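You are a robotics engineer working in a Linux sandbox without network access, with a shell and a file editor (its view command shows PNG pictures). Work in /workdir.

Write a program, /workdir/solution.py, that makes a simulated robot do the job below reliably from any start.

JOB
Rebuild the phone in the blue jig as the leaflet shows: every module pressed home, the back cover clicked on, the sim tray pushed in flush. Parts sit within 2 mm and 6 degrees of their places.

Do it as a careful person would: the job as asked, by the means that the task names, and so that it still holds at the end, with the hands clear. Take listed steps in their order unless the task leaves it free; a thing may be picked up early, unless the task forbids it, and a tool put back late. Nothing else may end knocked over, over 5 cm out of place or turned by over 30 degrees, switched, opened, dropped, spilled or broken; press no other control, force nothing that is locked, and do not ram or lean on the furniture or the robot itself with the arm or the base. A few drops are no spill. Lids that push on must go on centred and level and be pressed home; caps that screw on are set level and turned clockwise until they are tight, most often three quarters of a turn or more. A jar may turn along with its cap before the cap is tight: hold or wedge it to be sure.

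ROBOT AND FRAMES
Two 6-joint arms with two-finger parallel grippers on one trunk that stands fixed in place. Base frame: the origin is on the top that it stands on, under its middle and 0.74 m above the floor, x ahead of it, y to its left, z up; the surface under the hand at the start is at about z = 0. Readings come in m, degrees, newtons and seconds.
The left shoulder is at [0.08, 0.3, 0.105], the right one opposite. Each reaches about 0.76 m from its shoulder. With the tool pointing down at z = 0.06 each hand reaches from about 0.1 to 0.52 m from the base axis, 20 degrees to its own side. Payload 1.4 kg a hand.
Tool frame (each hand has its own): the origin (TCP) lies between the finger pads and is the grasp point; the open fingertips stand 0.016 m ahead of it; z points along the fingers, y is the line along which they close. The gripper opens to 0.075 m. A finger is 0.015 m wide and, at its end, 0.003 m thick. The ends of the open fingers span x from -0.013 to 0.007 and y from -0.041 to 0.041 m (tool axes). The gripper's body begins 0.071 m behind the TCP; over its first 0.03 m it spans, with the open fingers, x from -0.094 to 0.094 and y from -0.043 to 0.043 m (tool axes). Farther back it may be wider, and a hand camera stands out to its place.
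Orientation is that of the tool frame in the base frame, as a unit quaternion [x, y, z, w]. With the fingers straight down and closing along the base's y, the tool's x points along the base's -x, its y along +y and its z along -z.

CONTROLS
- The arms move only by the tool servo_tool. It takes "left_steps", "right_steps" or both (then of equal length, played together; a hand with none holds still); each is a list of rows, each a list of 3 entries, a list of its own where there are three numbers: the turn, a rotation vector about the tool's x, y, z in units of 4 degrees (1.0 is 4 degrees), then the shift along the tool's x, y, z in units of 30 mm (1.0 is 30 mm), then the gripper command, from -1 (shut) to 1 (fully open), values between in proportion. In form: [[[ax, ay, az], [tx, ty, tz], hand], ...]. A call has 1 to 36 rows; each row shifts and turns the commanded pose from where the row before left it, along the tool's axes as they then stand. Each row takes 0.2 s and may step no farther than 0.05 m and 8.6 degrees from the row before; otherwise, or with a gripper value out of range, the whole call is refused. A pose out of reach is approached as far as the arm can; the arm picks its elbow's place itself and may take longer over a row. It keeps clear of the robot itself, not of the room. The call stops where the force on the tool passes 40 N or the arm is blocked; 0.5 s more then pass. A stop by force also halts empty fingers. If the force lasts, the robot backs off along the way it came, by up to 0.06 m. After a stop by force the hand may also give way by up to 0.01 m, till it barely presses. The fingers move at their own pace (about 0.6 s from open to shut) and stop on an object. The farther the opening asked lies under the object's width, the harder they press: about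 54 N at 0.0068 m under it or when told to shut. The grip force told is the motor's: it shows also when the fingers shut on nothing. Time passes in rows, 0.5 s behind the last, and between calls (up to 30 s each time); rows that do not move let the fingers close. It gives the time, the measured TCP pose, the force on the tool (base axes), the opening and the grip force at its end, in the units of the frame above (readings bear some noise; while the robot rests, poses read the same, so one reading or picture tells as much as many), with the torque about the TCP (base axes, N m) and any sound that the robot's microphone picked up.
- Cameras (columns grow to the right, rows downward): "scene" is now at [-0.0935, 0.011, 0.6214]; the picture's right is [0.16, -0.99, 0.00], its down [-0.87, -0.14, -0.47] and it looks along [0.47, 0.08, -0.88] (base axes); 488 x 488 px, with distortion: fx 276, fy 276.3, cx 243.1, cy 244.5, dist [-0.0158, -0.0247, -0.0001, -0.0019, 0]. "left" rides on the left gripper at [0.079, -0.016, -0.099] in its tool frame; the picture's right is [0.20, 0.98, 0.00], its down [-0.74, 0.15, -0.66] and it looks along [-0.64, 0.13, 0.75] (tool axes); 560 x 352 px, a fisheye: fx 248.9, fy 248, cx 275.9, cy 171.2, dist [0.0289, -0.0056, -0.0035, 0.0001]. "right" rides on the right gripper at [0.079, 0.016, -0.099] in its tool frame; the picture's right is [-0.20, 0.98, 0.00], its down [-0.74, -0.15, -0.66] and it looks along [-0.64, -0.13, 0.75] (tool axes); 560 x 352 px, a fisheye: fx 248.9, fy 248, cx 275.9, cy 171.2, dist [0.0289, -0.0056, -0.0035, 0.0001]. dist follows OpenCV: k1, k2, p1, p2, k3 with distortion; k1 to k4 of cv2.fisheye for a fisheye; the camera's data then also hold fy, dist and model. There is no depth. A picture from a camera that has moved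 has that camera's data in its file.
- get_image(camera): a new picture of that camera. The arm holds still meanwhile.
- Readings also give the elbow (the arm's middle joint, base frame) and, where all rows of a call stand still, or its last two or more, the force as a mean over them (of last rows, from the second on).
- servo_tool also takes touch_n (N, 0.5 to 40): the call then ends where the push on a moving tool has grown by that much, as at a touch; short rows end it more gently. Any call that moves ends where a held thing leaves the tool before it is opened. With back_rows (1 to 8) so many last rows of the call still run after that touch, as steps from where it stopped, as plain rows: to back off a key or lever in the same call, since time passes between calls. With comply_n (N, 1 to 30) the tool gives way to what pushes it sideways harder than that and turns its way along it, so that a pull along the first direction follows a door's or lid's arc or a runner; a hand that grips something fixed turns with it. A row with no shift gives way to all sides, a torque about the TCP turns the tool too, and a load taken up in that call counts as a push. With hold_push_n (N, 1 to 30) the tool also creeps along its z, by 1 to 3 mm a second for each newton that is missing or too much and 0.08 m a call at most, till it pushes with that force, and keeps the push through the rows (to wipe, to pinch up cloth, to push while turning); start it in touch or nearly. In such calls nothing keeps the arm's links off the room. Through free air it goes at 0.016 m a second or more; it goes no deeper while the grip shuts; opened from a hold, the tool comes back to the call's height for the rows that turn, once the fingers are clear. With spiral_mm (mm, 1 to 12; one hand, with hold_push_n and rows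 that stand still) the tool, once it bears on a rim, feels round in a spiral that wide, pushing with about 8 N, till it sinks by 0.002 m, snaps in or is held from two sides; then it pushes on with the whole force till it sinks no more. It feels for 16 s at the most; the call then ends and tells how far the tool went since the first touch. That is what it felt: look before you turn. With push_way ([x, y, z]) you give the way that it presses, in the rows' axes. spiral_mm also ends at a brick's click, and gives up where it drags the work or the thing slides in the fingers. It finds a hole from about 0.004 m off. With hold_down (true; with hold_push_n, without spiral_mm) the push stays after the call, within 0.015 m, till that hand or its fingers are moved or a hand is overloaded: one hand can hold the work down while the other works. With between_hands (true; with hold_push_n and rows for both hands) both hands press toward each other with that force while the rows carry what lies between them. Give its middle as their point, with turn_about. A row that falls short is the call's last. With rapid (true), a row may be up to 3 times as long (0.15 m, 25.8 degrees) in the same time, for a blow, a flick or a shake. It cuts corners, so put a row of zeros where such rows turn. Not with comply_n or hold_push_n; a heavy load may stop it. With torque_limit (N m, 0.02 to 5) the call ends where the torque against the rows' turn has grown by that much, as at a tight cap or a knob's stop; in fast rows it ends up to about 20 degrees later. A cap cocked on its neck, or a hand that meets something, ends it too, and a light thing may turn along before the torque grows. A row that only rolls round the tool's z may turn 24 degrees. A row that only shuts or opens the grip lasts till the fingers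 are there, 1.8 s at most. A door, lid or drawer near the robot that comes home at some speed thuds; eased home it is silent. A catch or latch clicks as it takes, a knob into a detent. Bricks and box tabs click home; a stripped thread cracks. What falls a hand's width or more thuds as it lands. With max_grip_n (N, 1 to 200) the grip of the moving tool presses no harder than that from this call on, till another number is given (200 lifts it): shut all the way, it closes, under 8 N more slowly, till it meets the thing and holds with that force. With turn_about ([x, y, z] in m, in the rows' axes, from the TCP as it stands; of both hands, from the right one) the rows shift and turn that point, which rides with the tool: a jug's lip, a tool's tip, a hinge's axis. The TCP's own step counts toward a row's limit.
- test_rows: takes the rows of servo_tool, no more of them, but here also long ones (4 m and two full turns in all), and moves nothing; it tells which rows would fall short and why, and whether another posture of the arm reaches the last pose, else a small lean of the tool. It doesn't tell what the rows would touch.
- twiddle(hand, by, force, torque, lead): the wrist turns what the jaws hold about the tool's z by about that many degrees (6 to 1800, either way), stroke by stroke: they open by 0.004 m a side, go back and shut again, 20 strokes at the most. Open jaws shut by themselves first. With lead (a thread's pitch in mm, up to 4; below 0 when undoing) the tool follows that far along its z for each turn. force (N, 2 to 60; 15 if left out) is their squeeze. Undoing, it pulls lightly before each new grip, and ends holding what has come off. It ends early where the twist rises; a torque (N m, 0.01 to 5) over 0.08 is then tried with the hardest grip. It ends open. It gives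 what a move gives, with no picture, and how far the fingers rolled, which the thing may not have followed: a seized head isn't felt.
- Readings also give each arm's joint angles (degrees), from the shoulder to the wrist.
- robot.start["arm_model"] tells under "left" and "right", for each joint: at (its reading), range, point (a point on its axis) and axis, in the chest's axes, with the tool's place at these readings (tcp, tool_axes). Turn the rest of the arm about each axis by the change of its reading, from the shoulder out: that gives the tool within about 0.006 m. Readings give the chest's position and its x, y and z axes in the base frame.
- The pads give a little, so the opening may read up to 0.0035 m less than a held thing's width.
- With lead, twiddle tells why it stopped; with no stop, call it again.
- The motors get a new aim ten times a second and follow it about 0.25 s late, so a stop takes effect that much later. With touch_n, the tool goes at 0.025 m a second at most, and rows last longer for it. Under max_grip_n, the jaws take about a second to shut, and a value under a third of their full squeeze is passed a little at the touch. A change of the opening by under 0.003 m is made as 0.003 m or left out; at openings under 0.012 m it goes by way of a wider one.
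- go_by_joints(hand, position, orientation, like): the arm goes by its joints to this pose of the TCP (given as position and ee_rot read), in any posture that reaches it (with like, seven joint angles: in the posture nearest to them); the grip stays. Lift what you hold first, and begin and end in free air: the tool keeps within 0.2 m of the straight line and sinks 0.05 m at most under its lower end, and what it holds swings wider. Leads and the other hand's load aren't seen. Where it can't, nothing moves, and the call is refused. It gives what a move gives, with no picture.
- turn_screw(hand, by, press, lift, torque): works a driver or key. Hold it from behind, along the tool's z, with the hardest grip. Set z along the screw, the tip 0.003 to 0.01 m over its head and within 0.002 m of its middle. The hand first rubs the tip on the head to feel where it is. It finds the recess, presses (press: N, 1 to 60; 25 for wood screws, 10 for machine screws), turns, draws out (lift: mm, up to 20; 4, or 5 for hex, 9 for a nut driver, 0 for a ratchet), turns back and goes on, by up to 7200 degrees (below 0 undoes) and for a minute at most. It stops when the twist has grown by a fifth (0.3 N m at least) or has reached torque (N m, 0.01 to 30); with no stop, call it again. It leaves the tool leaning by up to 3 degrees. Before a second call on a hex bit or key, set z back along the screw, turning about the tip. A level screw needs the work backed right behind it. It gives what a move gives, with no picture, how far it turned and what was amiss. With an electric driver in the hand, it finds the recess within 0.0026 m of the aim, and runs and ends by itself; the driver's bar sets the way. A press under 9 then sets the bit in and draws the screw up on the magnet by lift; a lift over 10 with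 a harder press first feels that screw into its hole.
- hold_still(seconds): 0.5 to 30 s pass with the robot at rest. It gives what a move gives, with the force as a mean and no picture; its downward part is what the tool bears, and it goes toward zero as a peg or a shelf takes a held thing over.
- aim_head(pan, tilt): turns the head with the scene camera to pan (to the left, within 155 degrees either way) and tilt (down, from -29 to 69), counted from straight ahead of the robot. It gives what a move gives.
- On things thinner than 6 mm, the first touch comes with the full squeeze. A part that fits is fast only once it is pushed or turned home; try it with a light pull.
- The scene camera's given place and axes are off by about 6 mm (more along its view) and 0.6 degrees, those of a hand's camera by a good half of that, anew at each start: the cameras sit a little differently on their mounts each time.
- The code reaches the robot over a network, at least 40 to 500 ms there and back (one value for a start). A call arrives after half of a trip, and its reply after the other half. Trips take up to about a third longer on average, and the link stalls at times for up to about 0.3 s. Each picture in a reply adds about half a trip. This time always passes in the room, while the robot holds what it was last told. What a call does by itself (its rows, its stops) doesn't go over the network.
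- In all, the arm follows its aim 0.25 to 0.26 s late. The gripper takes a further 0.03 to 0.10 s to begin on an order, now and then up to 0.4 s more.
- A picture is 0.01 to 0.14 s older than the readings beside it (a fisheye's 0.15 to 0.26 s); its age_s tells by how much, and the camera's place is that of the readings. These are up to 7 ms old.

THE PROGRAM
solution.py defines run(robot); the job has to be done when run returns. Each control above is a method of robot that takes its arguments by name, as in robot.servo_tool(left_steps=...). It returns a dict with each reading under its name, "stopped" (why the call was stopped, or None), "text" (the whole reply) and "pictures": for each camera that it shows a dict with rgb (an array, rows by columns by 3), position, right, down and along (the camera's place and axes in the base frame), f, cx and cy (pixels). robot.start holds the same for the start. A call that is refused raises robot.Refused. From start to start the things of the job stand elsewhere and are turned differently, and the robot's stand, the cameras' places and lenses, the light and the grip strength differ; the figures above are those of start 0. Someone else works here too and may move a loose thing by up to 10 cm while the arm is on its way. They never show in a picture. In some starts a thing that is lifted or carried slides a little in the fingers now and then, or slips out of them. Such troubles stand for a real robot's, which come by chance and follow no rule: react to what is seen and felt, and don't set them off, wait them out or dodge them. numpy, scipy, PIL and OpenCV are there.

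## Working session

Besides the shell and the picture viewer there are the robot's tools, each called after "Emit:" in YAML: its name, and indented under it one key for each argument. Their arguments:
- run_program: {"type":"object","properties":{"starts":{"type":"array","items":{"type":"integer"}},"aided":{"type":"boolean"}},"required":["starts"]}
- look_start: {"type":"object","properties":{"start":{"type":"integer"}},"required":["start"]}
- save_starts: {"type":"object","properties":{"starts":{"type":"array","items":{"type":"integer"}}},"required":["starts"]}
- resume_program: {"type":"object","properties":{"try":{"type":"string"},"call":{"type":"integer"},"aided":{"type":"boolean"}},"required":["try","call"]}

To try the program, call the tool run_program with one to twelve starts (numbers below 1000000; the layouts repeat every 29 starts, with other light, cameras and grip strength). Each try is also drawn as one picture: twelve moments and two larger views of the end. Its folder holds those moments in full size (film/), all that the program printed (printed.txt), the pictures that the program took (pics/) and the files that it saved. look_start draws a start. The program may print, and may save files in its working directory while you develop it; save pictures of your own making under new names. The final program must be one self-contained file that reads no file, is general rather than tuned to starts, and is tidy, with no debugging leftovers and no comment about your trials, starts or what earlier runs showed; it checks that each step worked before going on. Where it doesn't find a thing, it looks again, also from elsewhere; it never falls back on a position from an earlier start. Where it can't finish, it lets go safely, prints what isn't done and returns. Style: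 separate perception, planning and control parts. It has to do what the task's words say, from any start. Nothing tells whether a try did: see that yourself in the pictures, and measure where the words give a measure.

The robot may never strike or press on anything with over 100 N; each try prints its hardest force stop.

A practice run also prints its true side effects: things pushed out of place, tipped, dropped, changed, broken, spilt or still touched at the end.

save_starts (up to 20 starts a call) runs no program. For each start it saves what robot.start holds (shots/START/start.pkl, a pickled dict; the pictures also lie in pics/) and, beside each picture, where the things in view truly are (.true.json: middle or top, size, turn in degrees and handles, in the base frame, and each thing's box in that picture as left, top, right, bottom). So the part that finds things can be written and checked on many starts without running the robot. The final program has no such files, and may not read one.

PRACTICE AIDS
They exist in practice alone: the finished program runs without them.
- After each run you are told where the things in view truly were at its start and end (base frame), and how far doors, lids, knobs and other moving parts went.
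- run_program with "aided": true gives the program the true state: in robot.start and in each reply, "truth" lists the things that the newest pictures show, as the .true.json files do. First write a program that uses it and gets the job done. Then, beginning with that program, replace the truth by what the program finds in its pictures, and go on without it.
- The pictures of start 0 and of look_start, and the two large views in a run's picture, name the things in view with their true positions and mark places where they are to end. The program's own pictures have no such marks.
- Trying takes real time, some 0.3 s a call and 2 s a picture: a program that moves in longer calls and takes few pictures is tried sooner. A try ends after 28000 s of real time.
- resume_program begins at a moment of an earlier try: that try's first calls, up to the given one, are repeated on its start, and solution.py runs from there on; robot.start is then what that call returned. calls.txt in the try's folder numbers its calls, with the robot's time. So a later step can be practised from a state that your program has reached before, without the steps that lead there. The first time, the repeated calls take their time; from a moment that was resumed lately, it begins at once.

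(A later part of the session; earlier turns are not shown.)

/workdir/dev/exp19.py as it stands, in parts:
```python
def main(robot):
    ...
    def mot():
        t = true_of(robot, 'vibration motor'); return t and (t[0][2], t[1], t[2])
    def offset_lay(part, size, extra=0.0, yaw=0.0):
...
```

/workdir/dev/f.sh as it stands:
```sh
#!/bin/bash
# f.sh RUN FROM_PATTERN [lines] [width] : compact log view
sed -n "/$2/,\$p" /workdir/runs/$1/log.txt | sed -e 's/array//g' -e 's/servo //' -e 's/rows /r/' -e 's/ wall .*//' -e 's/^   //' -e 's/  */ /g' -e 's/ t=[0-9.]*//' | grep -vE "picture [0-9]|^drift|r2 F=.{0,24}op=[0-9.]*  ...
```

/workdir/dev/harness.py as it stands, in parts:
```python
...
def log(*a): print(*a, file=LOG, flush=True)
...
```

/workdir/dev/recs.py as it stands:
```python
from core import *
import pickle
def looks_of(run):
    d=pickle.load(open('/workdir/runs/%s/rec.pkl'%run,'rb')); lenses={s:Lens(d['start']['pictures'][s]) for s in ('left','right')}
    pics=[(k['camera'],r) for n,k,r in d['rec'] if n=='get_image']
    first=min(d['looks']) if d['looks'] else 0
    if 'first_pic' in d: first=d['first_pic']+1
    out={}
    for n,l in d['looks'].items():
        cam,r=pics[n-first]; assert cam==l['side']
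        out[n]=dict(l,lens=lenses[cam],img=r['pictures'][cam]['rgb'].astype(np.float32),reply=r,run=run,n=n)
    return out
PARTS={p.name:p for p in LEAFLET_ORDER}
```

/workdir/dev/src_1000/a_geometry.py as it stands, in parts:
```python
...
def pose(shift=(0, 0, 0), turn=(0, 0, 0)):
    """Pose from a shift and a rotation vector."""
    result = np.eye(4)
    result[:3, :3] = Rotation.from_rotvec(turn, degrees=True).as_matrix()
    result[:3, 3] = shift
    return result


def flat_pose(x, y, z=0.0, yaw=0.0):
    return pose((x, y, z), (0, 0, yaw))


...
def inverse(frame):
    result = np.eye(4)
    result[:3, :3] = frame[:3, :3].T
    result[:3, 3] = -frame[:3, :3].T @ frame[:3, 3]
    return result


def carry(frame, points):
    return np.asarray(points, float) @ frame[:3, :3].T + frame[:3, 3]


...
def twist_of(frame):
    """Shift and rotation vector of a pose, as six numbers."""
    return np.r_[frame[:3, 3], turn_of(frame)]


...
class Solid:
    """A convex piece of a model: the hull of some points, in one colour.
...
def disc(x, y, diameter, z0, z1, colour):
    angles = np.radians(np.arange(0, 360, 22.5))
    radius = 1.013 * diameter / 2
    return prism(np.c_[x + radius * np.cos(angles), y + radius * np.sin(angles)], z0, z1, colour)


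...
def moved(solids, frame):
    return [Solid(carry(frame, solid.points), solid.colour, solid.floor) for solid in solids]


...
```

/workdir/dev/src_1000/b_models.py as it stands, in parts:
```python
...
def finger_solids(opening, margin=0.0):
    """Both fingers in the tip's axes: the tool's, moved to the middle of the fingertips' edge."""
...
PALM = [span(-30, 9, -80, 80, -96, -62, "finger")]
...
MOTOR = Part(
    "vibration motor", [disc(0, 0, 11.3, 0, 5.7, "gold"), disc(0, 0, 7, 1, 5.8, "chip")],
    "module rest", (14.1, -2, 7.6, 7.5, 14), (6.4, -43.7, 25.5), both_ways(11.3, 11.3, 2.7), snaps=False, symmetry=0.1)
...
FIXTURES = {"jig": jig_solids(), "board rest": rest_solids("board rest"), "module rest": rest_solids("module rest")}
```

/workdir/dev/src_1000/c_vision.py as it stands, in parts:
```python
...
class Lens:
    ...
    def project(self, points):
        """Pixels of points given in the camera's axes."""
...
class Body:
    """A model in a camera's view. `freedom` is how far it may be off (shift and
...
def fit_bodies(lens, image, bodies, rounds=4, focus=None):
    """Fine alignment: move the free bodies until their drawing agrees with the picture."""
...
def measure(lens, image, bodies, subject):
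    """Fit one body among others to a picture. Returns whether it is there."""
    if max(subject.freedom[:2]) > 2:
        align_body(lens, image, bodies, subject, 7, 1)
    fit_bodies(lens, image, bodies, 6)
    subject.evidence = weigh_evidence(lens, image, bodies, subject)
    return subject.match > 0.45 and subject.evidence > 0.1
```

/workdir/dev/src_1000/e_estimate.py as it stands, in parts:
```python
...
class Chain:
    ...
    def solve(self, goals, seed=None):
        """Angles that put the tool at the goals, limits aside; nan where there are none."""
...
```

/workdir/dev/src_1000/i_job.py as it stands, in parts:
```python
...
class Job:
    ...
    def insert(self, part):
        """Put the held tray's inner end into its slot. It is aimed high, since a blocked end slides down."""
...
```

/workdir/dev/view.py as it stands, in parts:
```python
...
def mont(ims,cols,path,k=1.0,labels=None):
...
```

```bash
cd /workdir; for s in 87 88 89 90 92 93; do echo "--- $s"; grep -E "^(OFFSET|LANDED|SET|TROUBLE|COVER|STOPPED|MOTOR)" runs/037_start$s/log.txt | sed -e 's/array//g' -e 's/vibration //' -e 's/  */ /g' -e 's/extra 0.0 yaw 0.0//' -e 's/np.float64//g'| awk '/^OFFSET/{printf "\n%s", $0; next} {printf " | %s", $0}' | sed -E 's/LANDED [a-z]+ \(\(\[[^]]*, ([0-9]+)\.\]\), (-?[0-9.]+), ([0-9]+), \(\[[^]]*\]\)\)/land z\1 t\3/; s/SET [a-z]+ ([0-9]+) ([0-9]+) \(\(\[[^]]*, +([0-9]+)\.\]\), (-?[0-9.]+), ([0-9]+), \(\[[^]]*\]\)\)/set \1 z\3 t\5/' | cut -c1-260; echo; done
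```

```text
--- 87

OFFSET earpiece [0.91 0.06]  | land z28 t0 | set 27 z28 t0 | TROUBLE no hand can take the earpiece where it lies | TROUBLE no hand can take the earpiece where it lies | TROUBLE no hand can take the earpiece where it lies
OFFSET motor [1.16 0.69]  | land z29 t12 | TROUBLE the motor does not go home | set 49 z29 t16 | TROUBLE the motor is not where it was | TROUBLE the fingers missed the motor | TROUBLE the right hand did not get through: stopped in row 2 (right hand): the held 
OFFSET back cover [ 0.1 -0.69] extra 2.0 yaw -0.5 | COVER (([218., 70., 33.]), 0.0, 0, ([29., 36.])) (([218., 70., 26.]), 0.0, 0, ([22., 30.])) MOTOR ((28.0), -9.0, 0) | MOTOR before ((28.0), -9.0, 0)
OFFSET back cover [0.67 0.99] extra 2.0 yaw 0.5 | COVER (([218., 70., 33.]), 0.0, 0, ([29., 36.])) (([218., 70., 26.]), 0.0, 0, ([22., 30.])) MOTOR ((28.0), -9.0, 0) | MOTOR before ((28.0), -9.0, 0)
OFFSET back cover [-0.5 0.49] extra 2.0 yaw 0.5 | COVER (([218., 70., 33.]), 1.0, 0, ([29., 36.])) (([218., 70., 26.]), 0.0, 0, ([22., 30.])) MOTOR ((28.0), -9.0, 0) | MOTOR before ((28.0), -9.0, 0)
OFFSET back cover [-0. -0.] extra 2.0 yaw 0.5 | COVER (([218., 70., 33.]), 1.0, 0, ([29., 36.])) (([218., 70., 26.]), 0.0, 0, ([22., 30.])) MOTOR ((28.0), -9.0, 0) | MOTOR before ((28.0), -9.0, 0)
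OFFSET back cover [ 1.6 -0.59] extra 3.5 yaw -0.5 | COVER (([218., 70., 33.]), 0.0, 0, ([29., 36.])) (([218., 70., 26.]), 0.0, 0, ([22., 30.])) MOTOR ((28.0), -10.0, 0) | MOTOR before ((28.0), -10.0, 0)
OFFSET back cover [0. 0.] extra 2.0 yaw 0.5 | COVER (([218., 70., 33.]), 0.0, 0, ([29., 36.])) (([218., 70., 26.]), 0.0, 0, ([22., 30.])) MOTOR ((28.0), -10.0, 0) | MOTOR before ((28.0), -9.0, 0)
OFFSET back cover [ 0. -0.] extra 3.5 yaw 0.5 | COVER (([218., 70., 33.]), 0.0, 0, ([29., 36.])) (([218., 70., 26.]), 0.0, 0, ([22., 30.])) MOTOR ((28.0), -9.0, 0) | COVER (([218., 70., 31.]), 0.0, 0, ([28., 35.])) (([218., 70., 26.]), 0.0, 0, ([22., 30.])) MO

--- 88

OFFSET earpiece [0.91 0.06]  | land z29 t7 | set 28 z28 t0 | TROUBLE no hand can take the earpiece where it lies | TROUBLE no hand can take the earpiece where it lies | TROUBLE no hand can take the earpiece where it lies
OFFSET motor [1.16 0.69]  | land z28 t0 | set 50 z28 t0
OFFSET motor [-0.33 1.05]  | TROUBLE the motor has landed beside its seat | land z29 t17 | set 65 z28 t0
OFFSET motor [ 0.16 -1.16]  | land z28 t0 | set 79 z28 t0
OFFSET motor [0.55 0.82]  | land z29 t17 | TROUBLE the motor does not go home | set 92 z29 t17
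OFFSET motor [0.97 0.22]  | land z29 t14 | TROUBLE the motor does not go home | set 109 z30 t36 | TROUBLE the motor is not where it was | TROUBLE no hand can take the motor where it lies | TROUBLE no hand can take the motor where it lies | MOTOR before ((30.0)
OFFSET back cover [-1.39 -0.98] extra 2.0 yaw 0.0 | COVER (([318., 20., 33.]), 0.0, 0, ([29., 36.])) (([318., 20., 26.]), 0.0, 0, ([22., 30.])) MOTOR ((29.0), -44.0, 13) | MOTOR before ((29.0), -44.0, 13)
OFFSET back cover [0.7 0.08] extra 3.5 yaw -0.5 | COVER (([318., 20., 33.]), 1.0, 0, ([29., 36.])) (([318., 20., 26.]), 0.0, 0, ([22., 30.])) MOTOR ((29.0), -44.0, 13) | MOTOR before ((29.0), -44.0, 13)
OFFSET back cover [0. 0.] extra 3.5 yaw 0.5 | COVER (([318., 20., 33.]), 1.0, 0, ([29., 36.])) (([318., 20., 26.]), 0.0, 0, ([22., 30.])) MOTOR ((29.0), -44.0, 13) | MOTOR before ((29.0), -44.0, 13)
OFFSET back cover [-0.03 0.7 ] extra 2.0 yaw 0.5 | COVER (([317., 20., 33.]), 0.0, 0, ([29., 36.])) (([318., 20., 26.]), 0.0, 0, ([22., 30.])) MOTOR ((29.0), -44.0, 13) | MOTOR before ((29.0), -44.0, 13)
OFFSET back cover [ 0.58 -0.4 ] extra 3.5 yaw -0.5 | COVER (([318., 20., 33.]), 0.0, 0, ([29., 36.])) (([318., 20., 26.]), 0.0, 0, ([22., 30.])) MOTOR ((29.0), -44.0, 13) | MOTOR before ((29.0), -44.0, 13)
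OFFSET back cover [-1.03 0.62] extra 3.5 yaw -0.5 | COVER (([318., 19., 33.]), 0.0, 0, ([29., 36.])) (([318., 20., 26.]), 0.0, 0, ([22., 30.])) MOTOR ((29.0), -44.0, 13) | MOTOR before ((29.0), -44.0, 13)
OFFSET back cover [1.33 1.06] extra 3.5 yaw 0.0 | COVER (([318., 20., 33.]), 0.0, 0, ([29., 36.])) (([318., 20., 26.]), 0.0, 0, ([22., 30.])) MOTOR ((29.0), -44.0, 13) | COVER (([318., 20., 31.]), 0.0, 0, ([28., 35.])) (([318., 20., 26.]), 0.0, 0, ([22., 30.])

--- 89

OFFSET earpiece [0.91 0.06]  | land z28 t0 | set 27 z28 t0 | TROUBLE no hand can take the earpiece where it lies | TROUBLE no hand can take the earpiece where it lies | TROUBLE no hand can take the earpiece where it lies
OFFSET motor [1.16 0.69]  | land z29 t12 | set 48 z28 t0
OFFSET motor [-0.33 1.05]  | land z28 t0 | set 61 z28 t0
OFFSET motor [ 0.16 -1.16]  | land z28 t0 | set 75 z28 t0
OFFSET motor [0.55 0.82]  | land z28 t0 | set 91 z28 t0
OFFSET motor [0.97 0.22]  | land z28 t0 | set 107 z28 t0
OFFSET motor [-0. 0.]  | land z28 t0 | set 120 z28 t0 | MOTOR before ((28.0), -16.0, 0)
OFFSET back cover [-0. -0.] extra 2.0 yaw -0.5 | COVER (([318., 20., 33.]), 0.0, 0, ([29., 36.])) (([318., 20., 26.]), 0.0, 0, ([22., 30.])) MOTOR None | MOTOR before None
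OFFSET back cover [ 1.13 -0.41] extra 3.5 yaw 0.0 | COVER (([317., 21., 33.]), 0.0, 0, ([29., 36.])) (([318., 20., 26.]), 0.0, 0, ([22., 30.])) MOTOR None | MOTOR before None
OFFSET back cover [-0.55 -0.44] extra 2.0 yaw 0.5 | COVER (([318., 21., 33.]), 0.0, 0, ([29., 36.])) (([318., 20., 26.]), 0.0, 0, ([22., 30.])) MOTOR None | MOTOR before None
OFFSET back cover [ 0. -0.] extra 3.5 yaw 0.0 | COVER (([318., 20., 33.]), 0.0, 0, ([29., 36.])) (([318., 20., 26.]), 0.0, 0, ([22., 30.])) MOTOR None | MOTOR before None
OFFSET back cover [ 0.46 -1.11] extra 3.5 yaw 0.0 | COVER (([318., 20., 33.]), 0.0, 0, ([29., 36.])) (([318., 20., 26.]), 0.0, 0, ([22., 30.])) MOTOR None | MOTOR before None
OFFSET back cover [ 0.75 -1.53] extra 2.0 yaw 0.5 | COVER (([317., 20., 33.]), 0.0, 0, ([29., 36.])) (([318., 20., 26.]), 0.0, 0, ([22., 30.])) MOTOR None | MOTOR before None
OFFSET back cover [-0.7 0.01] extra 3.5 yaw 0.5 | COVER (([318., 20., 33.]), 0.0, 0, ([29., 36.])) (([318., 20., 26.]), 0.0, 0, ([22., 30.])) MOTOR None | COVER (([318., 20., 31.]), 0.0, 0, ([28., 35.])) (([318., 20., 26.]), 0.0, 0, ([22., 30.])) MOTOR None

--- 90

OFFSET earpiece [0.91 0.06]  | land z28 t0 | set 29 z28 t0 | TROUBLE no hand can take the earpiece where it lies | TROUBLE no hand can take the earpiece where it lies | TROUBLE no hand can take the earpiece where it lies
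OFFSET motor [1.16 0.69]  | land z29 t12 | set 49 z28 t0
OFFSET motor [-0.33 1.05]  | land z29 t12 | set 65 z29 t12
OFFSET motor [ 0.16 -1.16]  | land z28 t0 | set 78 z28 t0
OFFSET motor [0.55 0.82]  | land z28 t0 | set 91 z28 t0
OFFSET motor [0.97 0.22]  | land z28 t0 | set 104 z28 t0
OFFSET motor [-0. 0.]  | land z28 t0 | set 118 z28 t0 | STOPPED the back cover is not where it was

--- 92

OFFSET earpiece [0.91 0.06]  | land z28 t0 | set 31 z28 t0 | TROUBLE no hand can take the earpiece where it lies | TROUBLE no hand can take the earpiece where it lies | TROUBLE no hand can take the earpiece where it lies
OFFSET motor [1.16 0.69]  | land z29 t12 | set 52 z28 t0
OFFSET motor [-0.33 1.05]  | land z28 t0 | set 70 z28 t0
OFFSET motor [ 0.16 -1.16]  | land z28 t0 | set 86 z28 t0
OFFSET motor [0.55 0.82]  | land z28 t0 | set 100 z28 t0
OFFSET motor [0.97 0.22]  | land z28 t0 | set 116 z28 t0
OFFSET motor [-0. 0.]  | land z29 t12 | set 136 z28 t0 | MOTOR before ((28.0), -15.0, 0)
OFFSET back cover [-0. -0.] extra 2.0 yaw -0.5 | STOPPED the back cover has landed beside its seat

--- 93

OFFSET earpiece [0.91 0.06]  | land z29 t8 | set 27 z28 t0 | TROUBLE no hand can take the earpiece where it lies | TROUBLE no hand can take the earpiece where it lies | TROUBLE no hand can take the earpiece where it lies
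OFFSET motor [1.16 0.69]  | land z28 t0 | set 46 z28 t0
OFFSET motor [-0.33 1.05]  | land z29 t12 | set 61 z28 t12
OFFSET motor [ 0.16 -1.16]  | land z29 t12 | set 75 z28 t0
OFFSET motor [0.55 0.82]  | land z28 t0 | set 89 z28 t0
OFFSET motor [0.97 0.22]  | land z28 t0 | set 108 z28 t0
OFFSET motor [-0. 0.]  | land z28 t12 | set 123 z28 t0 | MOTOR before ((28.0), -15.0, 0)
OFFSET back cover [-0. -0.] extra 2.0 yaw -0.5 | COVER (([267., 20., 33.]), 0.0, 0, ([29., 36.])) (([268., 20., 26.]), 0.0, 0, ([22., 30.])) MOTOR ((28.0), -15.0, 0) | MOTOR before ((28.0), -15.0, 0)
OFFSET back cover [ 1.13 -0.41] extra 3.5 yaw 0.0 | COVER (([268., 20., 33.]), 0.0, 0, ([29., 36.])) (([268., 20., 26.]), 0.0, 0, ([22., 30.])) MOTOR ((28.0), -15.0, 0) | MOTOR before ((28.0), -15.0, 0)
OFFSET back cover [-0.55 -0.44] extra 2.0 yaw 0.5 | COVER (([269., 20., 33.]), 0.0, 0, ([29., 36.])) (([268., 20., 26.]), 0.0, 0, ([22., 30.])) MOTOR ((28.0), -15.0, 0) | MOTOR before ((28.0), -15.0, 0)
OFFSET back cover [ 0. -0.] extra 3.5 yaw 0.0 | COVER (([268., 20., 33.]), 0.0, 0, ([29., 36.])) (([268., 20., 26.]), 0.0, 0, ([22., 30.])) MOTOR ((28.0), -15.0, 0) | MOTOR before ((28.0), -15.0, 0)
OFFSET back cover [ 0.46 -1.11] extra 3.5 yaw 0.0 | COVER (([268., 20., 33.]), 0.0, 0, ([29., 36.])) (([268., 20., 26.]), 0.0, 0, ([22., 30.])) MOTOR ((28.0), -15.0, 0) | MOTOR before ((28.0), -15.0, 0)
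OFFSET back cover [ 0.75 -1.53] extra 2.0 yaw 0.5 | COVER (([268., 20., 33.]), 0.0, 0, ([29., 36.])) (([268., 20., 26.]), 0.0, 0, ([22., 30.])) MOTOR ((28.0), -15.0, 0) | MOTOR before ((28.0), -15.0, 0)
OFFSET back cover [-0.7 0.01] extra 3.5 yaw 0.5 | COVER (([268., 19., 33.]), -1.0, 0, ([29., 36.])) (([268., 20., 26.]), 0.0, 0, ([22., 30.])) MOTOR ((28.0), -15.0, 0) | COVER (([268., 20., 31.]), 0.0, 0, ([28., 35.])) (([268., 20., 26.]), 0.0, 0, ([22., 30.])
```

```bash
cd /workdir && cat > dev/t75.py <<'EOF'
import sys,re; sys.path.insert(0,'/workdir/dev')
from recs import *
def sets(prefix,name):
    for d in sorted(glob.glob('/workdir/runs/'+prefix+'*')):
        run=os.path.basename(d); L=looks_of(run)
        for m in re.finditer(r'SET %s (\d+) (\d+)'%name,open(d+'/log.txt').read()):
            ls=[L[n] for n in range(int(m.group(1))+1,int(m.group(2))+1) if n in L]
            t=next(t for t in ls[0]['truth'] if name in t['name'] and 'centre' in t)
            for l in ls:
                l['S']=FIXTURES['jig']+[s for k,w in l['parts'].items() if w['holder']=='jig' and k!=name for s in moved(PARTS[k].solids,w['pose'])]
                l['mask']=Body(finger_solids(l['opening'],0.3)+PALM,l['mount'],mask=True)
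            yield run[-2:]+':'+m.group(1),t['tilt'],ls
def model(dia,bev,bh,dd,h,up=0.1):
    return [Solid(np.vstack([disc(0,0,dia,0,h-bh,'gold').points,disc(0,0,dia-2*bev,1,h,'gold').points]),'gold'),disc(0,0,dd,1,h+up,'chip')]
if __name__=='__main__':
  name='vibration motor'; part=MOTOR
  for tag,tilt,ls in sets('037',name):
    out=[]
    for solids,seat in ((MOTOR.solids,part.seat),(model(11.35,1.05,1.2,6.9,6.7),part.seat)):
        fr=np.array((1.5,1.5,1.5,10,10,.1)); infos=[]; xs=[]; txt=''
        for l in ls:
            sub=Body(solids,l['anchor']@flat_pose(*seat),fr,(0,0,5.7))
            measure(l['lens'],l['img'],[Body(l['S'],l['anchor']),l['mask'],sub],sub)
            if sub.covariance is None: continue
            P=pose((0,0,5.7)); xs.append(twist_of(inverse(l['anchor']@flat_pose(*seat)@P)@sub.pose@P)); infos.append(np.linalg.inv(sub.covariance))
        for n in (2,4):
            x=np.linalg.solve(sum(infos[:n])-(len(infos[:n])-1)*np.diag(1/fr**2),sum(a@b for a,b in zip(infos[:n],xs[:n])))
            txt+=' %5.1f%5.1f%5.1f t%5.1f%5.1f |'%tuple(x[:5])
        out.append(txt)
    print('%-7s'%tag,'%2d'%tilt,'  '.join(out),flush=True)
EOF
export OMP_NUM_THREADS=1; python dev/t75.py
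```

```text
87:49   16   -0.3 -0.8  0.6 t -1.1 -4.4 |   0.2 -1.1  0.3 t-12.9  4.1 |    -0.1 -0.9  1.0 t -5.6  1.3 |  -0.0 -0.8 -0.2 t -1.7  3.0 |
88:50    0   -0.3 -0.2 -0.3 t -2.3  7.9 |  -0.3 -0.2 -0.4 t -1.6  7.4 |    -0.4 -0.2  0.0 t -3.6  5.6 |  -0.3 -0.0 -0.2 t -3.4  4.9 |
88:65    0   -0.3  0.2 -0.1 t -1.8  1.3 |  -0.4  0.2 -0.2 t -0.5  5.3 |    -0.4 -0.0  0.3 t -6.4 -1.1 |  -0.3  0.2 -0.2 t -6.6  0.1 |
88:79    0   -0.3  0.0  0.1 t -1.8 -0.9 |  -0.4  0.1 -0.1 t -0.6  3.6 |    -0.4  0.1 -0.1 t  0.2 -2.5 |  -0.4  0.2 -0.6 t -3.0  0.1 |
88:92   17    0.2  1.3  0.8 t 11.9 -5.2 |   0.1  1.2  0.6 t  8.6  3.7 |     0.1  0.8  0.7 t  6.6 -2.1 |  -0.0  0.8  0.2 t  4.1  5.3 |
88:109  36   -1.3  1.1  3.2 t 11.9  0.2 |   0.1 -0.0  0.6 t  7.7  4.6 |     0.3 -0.4 -1.0 t  5.0  6.6 |   0.3 -0.0 -0.6 t  0.5  4.0 |
89:48    0   -0.2  0.4 -0.2 t  1.3  2.7 |  -0.3  0.3 -0.1 t -1.5  3.6 |    -0.3  0.2  0.3 t -4.5  1.3 |  -0.3  0.3 -0.0 t -4.1  2.8 |
89:61    0   -0.3  0.1 -0.1 t  0.9  1.7 |  -0.4  0.1 -0.2 t -0.2  4.2 |    -0.4  0.1  0.1 t  1.5  2.2 |  -0.4  0.2 -0.2 t  1.2  3.5 |
89:75    0    0.1 -0.4 -0.1 t -1.7 -1.5 |   0.1 -0.5 -0.1 t -2.8  1.2 |    -0.1 -0.3 -0.1 t  0.1  3.1 |   0.1 -0.4 -0.4 t -2.5  2.0 |
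89:91    0   -0.3  0.5 -0.2 t  2.8  1.0 |  -0.3  0.5 -0.2 t  1.7  1.5 |    -0.3  0.5  0.3 t -2.0 -5.2 |  -0.3  0.6  0.0 t -1.4 -4.3 |
89:107   0   -0.5  0.4  0.0 t  4.1  1.9 |  -0.6  0.5 -0.0 t  0.5  4.4 |    -0.5  0.6 -0.0 t  2.5  0.7 |  -0.5  0.5 -0.0 t -1.3  1.2 |
89:120   0   -0.4 -0.5 -0.2 t  1.9  1.9 |  -0.4 -0.4 -0.2 t -0.3  3.1 |    -0.5 -0.4  0.3 t  1.6  0.1 |  -0.5 -0.3  0.1 t  0.2  1.1 |
90:49    0   -0.2 -0.4 -0.0 t -1.5  0.6 |  -0.3 -0.4 -0.1 t -1.1  2.3 |    -0.2 -0.2 -0.3 t  2.8 -8.4 |  -0.3 -0.2 -0.5 t  0.4 -6.0 |
90:65   12   -0.3  0.5  0.5 t  1.4 12.2 |  -0.5  0.4  0.6 t -0.4 17.1 |    -0.3  0.4  0.7 t -2.3 11.8 |  -0.5  0.4  0.7 t -3.2 15.0 |
90:78    0   -0.3 -0.2 -0.4 t -0.5  2.4 |  -0.4 -0.2 -0.2 t -2.4  5.5 |    -0.4  0.1 -0.8 t  2.7  0.7 |  -0.4  0.0 -0.7 t  0.8  0.1 |
90:91    0   -0.4  0.2 -0.3 t  2.6  3.2 |  -0.5  0.2 -0.2 t -0.8  2.5 |    -0.5  0.4 -0.5 t  2.8 -0.1 |  -0.5  0.4 -0.4 t  0.9 -2.1 |
90:104   0   -0.4  0.6  0.1 t -0.9  3.7 |  -0.4  0.7 -0.1 t -0.3  6.4 |    -0.4  1.3 -1.4 t -5.5 -0.2 |  -0.4  1.2 -1.3 t -8.6 -0.0 |
90:118   0   -0.4 -0.1 -0.4 t -0.1  3.2 |  -0.5 -0.1 -0.3 t -0.9  5.2 |    -0.6  0.2 -0.8 t  2.3  2.2 |  -0.5  0.2 -0.9 t  0.5  3.2 |
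92:52    0   -0.0 -0.5 -0.1 t -0.0  3.2 |  -0.1 -0.5 -0.2 t -2.3  1.4 |    -0.2 -0.4 -0.0 t  0.3  0.8 |  -0.2 -0.4 -0.1 t  0.9 -0.0 |
92:70    0   -0.3  0.0 -0.3 t -1.0  5.6 |  -0.3  0.0 -0.2 t -2.7  1.2 |    -0.4  0.0 -0.3 t -5.7 -1.1 |  -0.4  0.0 -0.4 t -4.4 -2.4 |
92:86    0   -0.0 -0.0 -0.3 t -1.0  3.7 |  -0.1 -0.0 -0.1 t -2.0  1.2 |    -0.1  0.0 -0.7 t -3.8  0.1 |  -0.1  0.1 -0.5 t -1.0 -0.8 |
92:100   0   -0.4  0.3 -0.2 t -2.1  5.9 |  -0.4  0.3 -0.2 t -2.4  0.0 |    -0.3  0.4 -0.5 t -7.2  0.8 |  -0.4  0.4 -0.4 t -3.4 -3.9 |
92:116   0   -0.4 -0.6 -0.3 t -0.6  4.3 |  -0.4 -0.6 -0.3 t -2.9  1.4 |    -0.6 -0.4 -0.1 t -0.5  0.7 |  -0.6 -0.5 -0.2 t -0.2 -1.0 |
92:136   0    0.4 -0.1 -0.4 t -2.4  1.0 |   0.4 -0.1 -0.2 t -3.6 -2.9 |     0.3 -0.1 -0.4 t -4.7 -0.6 |   0.3 -0.1 -0.4 t -3.7 -2.7 |
93:46    0   -0.2 -0.0  0.1 t  0.8  4.2 |  -0.2 -0.0 -0.1 t  0.8  3.1 |    -0.2  0.1 -0.7 t -4.8  1.2 |  -0.3  0.1 -0.5 t -1.2 -1.7 |
93:61   12   -0.2 -0.4  0.8 t-18.9  1.6 |  -0.2 -0.3  0.4 t -8.8  0.5 |    -0.1 -0.0 -0.7 t-16.0 -1.4 |  -0.2  0.0 -0.4 t -9.2 -1.7 |
93:75    0   -0.0  0.2 -0.1 t  2.2  3.5 |  -0.0  0.2 -0.2 t  2.6  1.2 |     0.0  0.3 -0.8 t -5.9  3.2 |  -0.0  0.3 -0.5 t -1.2 -1.4 |
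93:89    0   -0.2 -0.2 -0.1 t -0.8  5.2 |  -0.2 -0.3 -0.1 t -2.8  0.4 |    -0.1 -0.2 -0.6 t-11.0  1.4 |  -0.1 -0.1 -0.7 t -3.9 -4.6 |
93:108   0   -0.1  0.7 -0.1 t -2.8  5.2 |  -0.1  0.6 -0.2 t  0.5  1.8 |    -0.1  0.8  0.6 t-19.8 -7.3 |  -0.2  0.9  0.0 t -5.6 -4.8 |
93:123   0   -0.5  0.7 -0.2 t -2.5  3.7 |  -0.5  0.7 -0.1 t  1.5 -0.5 |    -0.5  1.1 -0.4 t-12.2 -2.2 |  -0.5  1.0 -0.2 t -5.4 -5.7 |
```

```bash
cd /workdir && cat > dev/t76.py <<'EOF'
from t75 import *
out=[]
for tag,tilt,ls in sets('037','vibration motor'):
    if tag not in sys.argv[1:]: continue
    for l in ls[:4]:
        c=l['lens'].project(carry(l['anchor']@flat_pose(*MOTOR.seat),(0,0,4))).round().astype(int); w=(slice(c[1]-22,c[1]+22),slice(c[0]-22,c[0]+22))
        out.append(cv2.resize(((l['img'][w].clip(0,255)/255)**0.7*255).astype(np.uint8)[::-1,::-1],None,fx=4,fy=4,interpolation=cv2.INTER_CUBIC))
mont(out,8,'/workdir/pics/a.png',1)
EOF
cd dev && export OMP_NUM_THREADS=1; python t76.py 87:49 88:50 88:92 88:109 90:65 90:104 93:61 93:108
```

```text
(no output)
```

View /workdir/pics/a.png

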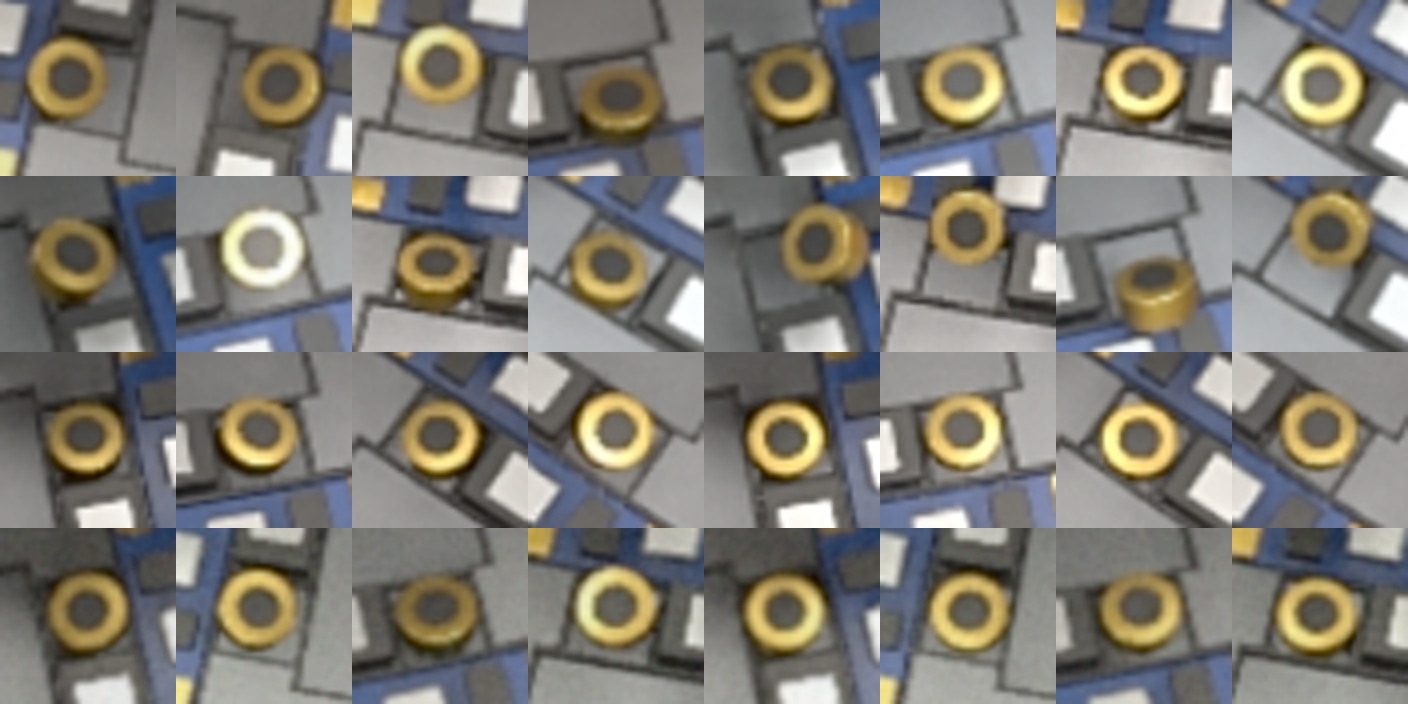

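```bash
cd /workdir && cat > dev/t77.py <<'EOF'
from t75 import *
part=MOTOR
def ray_of(l,mode):
    seat=l['anchor']@flat_pose(*part.seat); B=[Body(l['S'],l['anchor']),l['mask']]
    sub=Body(part.solids,seat,(3,3,.01,.01,.01,.01)); ok=measure(l['lens'],l['img'],B+[sub],sub)
    if mode:
        gold=Body([disc(0,0,12,0,5.7,'gold')],sub.pose); sub=Body([disc(0,0,6.9,5.6,5.75,'chip')],sub.pose,(1,1,.01,.01,.01,.01))
        fit_bodies(l['lens'],l['img'],B+[gold,sub],5)
    eye=inverse(seat)[:3,3]; p=carry(inverse(seat)@sub.pose,(0,0,5.75))
    return p,(p-eye)/np.linalg.norm(p-eye),sub.match
def meet(rays):
    A=[np.eye(3)-np.outer(d,d) for p,d,_ in rays]
    return np.linalg.solve(sum(A),sum(a@p for a,(p,d,_) in zip(A,rays)))-(0,0,5.75)
for tag,tilt,ls in sets('037','vibration motor'):
    txt=''
    for mode in (0,1):
        R=[ray_of(l,mode) for l in ls]
        txt+=' '.join('%5.2f'%meet(R[:n])[2] for n in (2,3,4))+' xy%5.1f%5.1f | '%tuple(meet(R)[:2])
    print('%-7s'%tag,'%2d'%tilt,txt,[(l['side'][0],int(np.degrees(np.arctan2(d[1],d[0]))),int(np.degrees(np.arccos(-d[2])))) for l,(p,d,m) in zip(ls,R)],flush=True)
EOF
cd dev; export OMP_NUM_THREADS=1; python t77.py
```

```text
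87:49   16  1.06  1.15  0.91 xy  0.3 -2.9 |  1.10  1.04  0.78 xy  0.3 -2.8 |  [('l', -156, 15), ('l', 15, 14), ('l', -74, 16), ('r', 71, 24)]
88:50    0 -0.30 -0.38 -0.38 xy -0.3 -0.2 | -0.19 -0.28 -0.27 xy -0.2  0.0 |  [('r', -16, 21), ('r', 77, 22), ('l', -75, 25), ('r', -66, 13)]
88:65    0 -0.14 -0.18 -0.17 xy -0.3  0.2 | -0.25 -0.25 -0.28 xy -0.3  0.3 |  [('r', -14, 22), ('r', 75, 22), ('l', -76, 25), ('r', -69, 13)]
88:79    0 -0.02 -0.09 -0.09 xy -0.3  0.1 | -0.14 -0.17 -0.19 xy -0.4  0.2 |  [('r', -14, 22), ('r', 74, 21), ('l', -76, 24), ('r', -64, 14)]
88:92   17  0.77  1.01  1.12 xy  0.1  1.3 |  0.88  0.59  0.71 xy  0.1  1.5 |  [('r', -12, 23), ('r', 75, 23), ('l', -72, 24), ('r', -68, 13)]
88:109  36  0.89  1.54  1.56 xy  0.4 -4.2 |  1.34  1.50  1.37 xy  0.7 -4.4 |  [('r', -19, 23), ('l', -73, 27), ('r', 70, 21), ('r', -69, 16)]
89:48    0 -0.35 -0.24 -0.26 xy -0.2  0.3 | -0.32 -0.43 -0.44 xy -0.2  0.5 |  [('r', -12, 22), ('r', 78, 22), ('r', -66, 15), ('r', 115, 14)]
89:61    0 -0.23 -0.14 -0.18 xy -0.3  0.1 | -0.28 -0.23 -0.42 xy -0.2  0.2 |  [('r', 77, 22), ('r', -12, 22), ('r', 114, 14), ('r', -68, 15)]
89:75    0 -0.25 -0.21 -0.18 xy  0.1 -0.4 | -0.15 -0.11 -0.30 xy  0.1 -0.3 |  [('r', 77, 22), ('r', -14, 23), ('r', 111, 15), ('r', -68, 15)]
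89:91    0 -0.25 -0.14 -0.16 xy -0.3  0.5 | -0.03 -0.12 -0.17 xy -0.3  0.6 |  [('r', -13, 23), ('r', 76, 23), ('r', -65, 15), ('r', 114, 14)]
89:107   0 -0.24 -0.20 -0.21 xy -0.5  0.5 | -0.21 -0.14 -0.25 xy -0.4  0.6 |  [('r', 78, 23), ('r', -13, 22), ('r', 114, 15), ('r', -68, 14)]
89:120   0 -0.28 -0.27 -0.28 xy -0.4 -0.4 | -0.28 -0.28 -0.44 xy -0.4 -0.3 |  [('r', 77, 24), ('r', -13, 23), ('r', 114, 15), ('r', -68, 14)]
90:49    0 -0.15 -0.19 -0.13 xy -0.3 -0.4 | -0.39 -0.44 -0.41 xy -0.2 -0.3 |  [('r', -22, 14), ('r', 80, 23), ('r', -69, 15), ('r', 117, 14)]
90:65   12  0.62  0.74  0.61 xy -0.5  0.4 |  0.57  0.58  0.53 xy -0.2  0.5 |  [('r', -21, 14), ('r', 78, 23), ('r', -68, 14), ('r', 115, 14)]
90:78    0 -0.41 -0.42 -0.33 xy -0.4 -0.2 | -0.72 -0.60 -0.48 xy -0.3 -0.1 |  [('r', -22, 14), ('r', 76, 22), ('r', -68, 14), ('r', 113, 14)]
90:91    0 -0.21 -0.16 -0.13 xy -0.5  0.1 | -0.44 -0.33 -0.32 xy -0.5  0.3 |  [('r', -21, 14), ('r', 76, 23), ('r', -66, 14), ('r', 115, 15)]
90:104   0  0.31  0.15  0.04 xy -0.4  0.7 | -0.07 -0.23 -0.24 xy -0.4  0.8 |  [('r', -20, 14), ('r', 69, 15), ('r', -65, 14), ('r', 113, 15)]
90:118   0 -0.43 -0.36 -0.31 xy -0.5 -0.1 | -0.75 -0.52 -0.53 xy -0.4  0.0 |  [('r', -22, 14), ('r', 76, 23), ('r', -67, 14), ('r', 114, 14)]
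92:52    0 -0.29 -0.28 -0.29 xy -0.1 -0.5 | -0.40 -0.44 -0.48 xy -0.1 -0.4 |  [('l', 13, 25), ('l', -74, 24), ('r', 79, 24), ('l', 63, 15)]
92:70    0 -0.21 -0.25 -0.35 xy -0.3 -0.0 | -0.40 -0.40 -0.46 xy -0.3  0.1 |  [('l', -75, 24), ('l', 14, 24), ('r', 79, 24), ('l', 67, 15)]
92:86    0 -0.34 -0.22 -0.23 xy -0.1  0.0 | -0.46 -0.48 -0.49 xy -0.1  0.1 |  [('l', 15, 24), ('l', -75, 23), ('r', 76, 25), ('l', 67, 16)]
92:100   0 -0.18 -0.21 -0.26 xy -0.3  0.3 | -0.51 -0.34 -0.43 xy -0.3  0.4 |  [('l', 14, 23), ('l', -76, 23), ('r', 80, 24), ('l', 67, 15)]
92:116   0 -0.51 -0.36 -0.40 xy -0.4 -0.6 | -0.72 -0.62 -0.66 xy -0.4 -0.5 |  [('l', -75, 24), ('l', 14, 23), ('r', 79, 24), ('l', 65, 15)]
92:136   0 -0.19 -0.19 -0.24 xy  0.4 -0.2 | -0.48 -0.45 -0.52 xy  0.4 -0.1 |  [('l', 14, 24), ('l', -74, 24), ('r', 76, 25), ('l', 64, 15)]
93:46    0  0.02 -0.19 -0.23 xy -0.2 -0.1 | -0.19 -0.45 -0.40 xy -0.2  0.1 |  [('r', -25, 15), ('l', -155, 14), ('r', 74, 23), ('l', -73, 23)]
93:61   12  0.91  0.60  0.56 xy -0.2 -0.5 |  0.86  0.45  0.65 xy -0.2 -0.4 |  [('r', -24, 15), ('l', -153, 15), ('r', 74, 22), ('l', -76, 23)]
93:75    0 -0.09 -0.21 -0.19 xy -0.0  0.1 | -0.41 -0.40 -0.34 xy -0.0  0.3 |  [('r', -23, 15), ('l', -160, 15), ('r', 74, 24), ('l', -74, 23)]
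93:89    0  0.01 -0.41 -0.42 xy -0.2 -0.4 | -0.13 -0.54 -0.41 xy -0.1 -0.1 |  [('r', -25, 15), ('l', -153, 15), ('r', 72, 23), ('l', -74, 23)]
93:108   0 -0.12 -0.11 -0.11 xy -0.1  0.6 | -0.33 -0.20 -0.25 xy -0.1  0.7 |  [('r', -21, 15), ('l', -160, 14), ('r', 73, 24), ('l', -74, 23)]
93:123   0 -0.18 -0.25 -0.22 xy -0.5  0.7 | -0.27 -0.24 -0.23 xy -0.5  0.8 |  [('r', -23, 15), ('l', -160, 15), ('r', 72, 24), ('l', -74, 23)]
```

```bash
cd /workdir && dev/f.sh 037_start87 "OFFSET vibration" 75 170; cat dev/hist.py
```

```text
OFFSET vibration motor [1.16 0.69] extra 0.0 yaw 0.0
== @182 lay_in vibration motor
#183 right r4 F=[0.2, 0.7, -0.3] op=10.4 gf=17.4 
#184 right r8 F=[1.1, -1.0, 0.8] op=10.4 gf=17.3 
L41 jig m0.90 s2.2 jump [ 0.4 0.5 -0.3] tip [ 5.8 -43.9 46.5] | m0.88 e0.73 px231 rel [-0.7 -0.2 17.5 -0.1 3.4 -0.2] TRUE [223. 26. 46.] 0 tilt 0
L42 jig m0.90 s1.2 jump [-0.1 -0.1 -0.1] tip [ 6.9 -43.1 37.2] | m0.81 e0.75 px225 rel [ 1. 0.6 8.2 -0.3 1.8 -0.2] TRUE [224. 27. 37.] 0 tilt 0
drop 4.663527142857143 hover 8.0
L43 jig m0.90 s1.0 jump [ 0.4 -0. -0.2] tip [ 8.1 -43. 34.3] | m0.78 e0.72 px211 rel [ 1.9 0.6 5.7 0. -0.5 -0. ] TRUE [225. 27. 34.] 0 tilt 0
L44 jig m0.90 s1.3 jump [-0.6 -0.1 0.3] tip [ 6.7 -43.2 33.7] | m0.78 e0.60 px191 rel [ 0.5 0.4 5.1 0.1 -0.2 -0.2] TRUE [224. 27. 33.] 0 tilt 1
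L45 jig m0.89 s0.7 jump [ 0.4 -0. -0.3] tip [ 7.9 -42.7 33.2] | m0.79 e0.61 px191 rel [ 1.8 0.9 4.5 0. -0.5 0.3] TRUE [225. 28. 33.] 0 tilt 0
L46 jig m0.90 s0.4 jump [-0.2 0.2 0.1] tip [ 7.7 -42.7 34.3] | m0.80 e0.67 px202 rel [ 1.4 0.9 5.7 0.1 -0.1 0.1] TRUE [225. 28. 34.] 0 tilt 1
release [0.36 0.31 0.63]
#215 right r1 F=[0.8, 2.1, 0.2] op=15.4 gf=0.0 
#216 right r4 F=[0.8, 1.0, -1.2] op=15.4 gf=0.1 
L47 jig m0.90 s1.6 jump [ 0.6 0.1 -0.2] tip [ 7.3 -43.4 45.2] | m0.83 e0.67 px374 rel [ 0.5 -1.3 0.3 -5.2 -3.2 -6.3] TRUE [224. 25. 29.] 1 tilt 12
LANDED vibration motor (([224., 25., 29.]), 1.0, 12, ([24., 33.]))
== @217 press vibration motor right yaw 0 pitch 0 cost 0.0
L48 jig m0.90 s0.8 jump [-0.1 -0.2 0.2] tip [ 6.3 -43.2 35.5]
#222 right r4 F=[0.0, 0.1, 2.3] op=0.0 gf=41.1 
touch [-0.16 0.51 0.48]
#223 right r18 F=[0.5, 2.1, 6.2] op=0.0 gf=41.3 
#224 right r5 F=[0.4, -0.6, 0.0] op=0.0 gf=41.5 
#225 right r3 F=[1.2, 2.0, 8.6] op=0.0 gf=41.8 
#226 right r3 F=[0.4, -1.9, 16.2] op=0.0 gf=41.8 
#227 right r5 F=[0.3, -1.0, -0.4] op=0.0 gf=41.4 
after [-2.15 4.42 -3.71] False
#228 right r3 F=[-0.7, -0.5, -1.2] op=0.0 gf=41.4 
#229 right r1 F=[-0.3, 0.3, 0.0] op=19.9 gf=0.0 
L49 jig m0.88 s2.4 jump [ 0.7 -0.1 0.1] tip [ 6.2 -38.4 43.5] | m0.47 e0.27 px305 rel [-1.1 -1.5 -0.1 0.6 0.6 -0.5] TRUE [224. 23. 29.] 5 tilt 16
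TROUBLE the vibration motor does not go home
#231 right r19 F=[-0.1, 0.5, -1.0] op=19.9 gf=0.1 
#233 left r27 F=[0.0, 0.4, -0.2] op=75.0 gf=0.0 
L50 jig m0.88 s2.4 jump [-0.1 0.7 -0.1] tip [-13.9 -43.5 51.9] | m0.43 e0.57 px532 rel [-0.2 -2. 0.1 -0.5 0.7 -1. ] TRUE [224. 23. 29.] 5 tilt 16
#236 left r27 F=[-1.3, 0.4, -0.7] op=75.0 gf=0.0 
L51 jig m0.89 s2.4 jump [ 0.8 -0.3 -0.5] tip [ 28.3 -44.3 53. ] | m0.44 e-0.20 px463 rel [-0. 0.6 0.1 -0. 0.8 4.9] TRUE [224. 23. 29.] 5 tilt 16
#239 left r14 F=[3.2, -4.5, 1.0] op=75.0 gf=0.0 
L52 jig m0.91 s2.5 jump [ 0.2 -0.2 -0.7] tip [ 7.6 -64.2 52.3] | m0.39 e0.04 px504 rel [ 0.5 -0.8 0.1 -1.2 -0.3 10.4] TRUE [224. 23. 29.] 5 tilt 16
#241 left r17 F=[-1.4, -0.2, -3.5] op=75.0 gf=0.1 
#243 right r20 F=[-0.8, -1.7, 0.0] op=75.0 gf=0.1 
L53 jig m0.87 s1.5 jump [ 0.6 -0.2 0.1] tip [ 6. -23.7 51.9] | m0.68 e0.03 px488 rel [ 0.6 -1.2 -0.5 -7.6 1.7 0.6] TRUE [224. 23. 29.] 5 tilt 16
SET vibration motor 49 53 (([224., 23., 29.]), 5.0, 16, ([24., 33.]))
== @244 fetch vibration motor
== @244 choose vibration motor 
#245 right r20 F=[-1.3, 1.1, -0.7] op=75.0 gf=0.1 
== @246 pick vibration motor left yaw 0 pitch 5 cost 4.0
#247 left r15 F=[0.0, 1.3, -0.9] op=24.1 gf=0.1 
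L54 jig m0.89 s3.3 jump [-0.6 1.5 0.3] tip [ 5.5 -41. 52.9] | m0.37 e-0.05 px332 rel [-1.6 -0.7 -0. 0. -0. 1.1] TRUE [224. 23. 29.] 5 tilt 16
TROUBLE the vibration motor is not where it was
== @248 recover vibration motor
== @248 survey
#249 left r15 F=[-0.2, -0.4, -0.5] op=15.1 gf=0.0 
afar 0.61 0.88 [224. 73.]
afar 0.6 0.68 [224. 73.]
afar 0.38 0.36 [269. 118.]
afar 0.66 0.89 [277. 252.]
afar 0.5 0.84 [ 213. -117.]
afar 0.76 0.9 [318. 96.]
afar 0.65 0.88 [318. 96.]
afar 0.54 0.76 [320. 117.]
== @250 find vibration motor 
#252 left r27 F=[-0.5, 0.9, 0.6] op=75.0 gf=0.0 
search [(np.float64(1.97), ([223., 21., 30.]), 2, 15), (np.float64(1.23), ([222., 22., 30.]), -115, 175), (np.float64(0.71), ([223., 22., 31.]), -56, 90)]
== @253 confirm vibration motor 
confirm [(np.float64(1.87), ([223., 21., 31.]), 2, 22), (np.float64(1.87), ([223., 21., 31.]), -179, 22), (np.float64(1.31), ([222., 21., 30.]), -69, 164), (np.float64(0.
NOTE vibration motor jig [223. 21. 31.] 2 tilt 22 TRUE (([224., 23., 29.]), 5.0, 16, ([24., 33.]))
== @256 fetch vibration motor
== @256 choose vibration motor 
== @257 pick vibration motor left yaw 0 pitch 5 cost 4.0
#258 left r28 F=[-0.1, 0.4, 0.2] op=21.0 gf=0.1 
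L58 jig m0.87 s2.2 jump [-0.7 0.1 -0.1] tip [ 7.2 -45.9 52.3] | m0.80 e0.67 px480 rel [ -1.3 -4.6 3.7 -23.6 2.5 1.8] TRUE [224. 23. 29.] 5 tilt 16
L59 jig m0.86 s2.6 jump [ 0.6 0.2 -0.2] tip [ 5.7 -46.3 42.2] | m0.77 e0.57 px478 rel [ -1.3 -4.7 3.7 -23.9 1. -0.6] TRUE [224. 23. 29.] 5 tilt 16
#262 left r3 F=[0.7, 0.7, 0.7] op=21.0 gf=0.3 
L60 jig m0.86 s1.1 jump [-0.6 -0.5 -0.1] tip [ 5.4 -47.1 32.9] | m0.80 e0.64 px529 rel [ -1.3 -4.5 3.6 -22.1 -0.2 -1.1] TRUE [224. 23. 29.] 5 tilt 16
L61 jig m0.85 s1.0 jump [-0.1 -0.2 0.5] tip [ 5.4 -47.2 32.7] | m0.77 e0.61 px513 rel [ -1.1 -4.5 3.2 -21.2 -1.7 -4.2] TRUE [224. 23. 29.] 5 tilt 16
L62 jig m0.85 s0.4 jump [-0.3 0.1 0. ] tip [ 5.4 -47.2 32.7] | m0.77 e0.61 px503 rel [ -1. -4.5 3.2 -20.6 -1.9 -2. ] TRUE [224. 23. 29.] 5 tilt 16
import sys,pickle,numpy as np,glob
np.set_printoptions(suppress=True,linewidth=200,precision=1)
for d in sorted(glob.glob('/workdir/runs/'+sys.argv[1]+'*')):
    r=pickle.load(open(d+'/rec.pkl','rb'))['rec']
    prev=None; out=[]
    for i,(n,k,rep) in enumerate(r):
        for t in rep.get('truth') or []:
            if sys.argv[2] in t['name'] and 'centre' in t and 'rest' not in t['name']:
                cur=(tuple((np.array(t['centre'])*1000).round().astype(int).tolist()),t['yaw'],t['tilt'])
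                if cur!=prev: out.append('#%d %s y%.0f t%s'%(i+1,*cur))
                prev=cur
    print(d.split('/')[-1],'; '.join(out[-int(sys.argv[3]):]))
```

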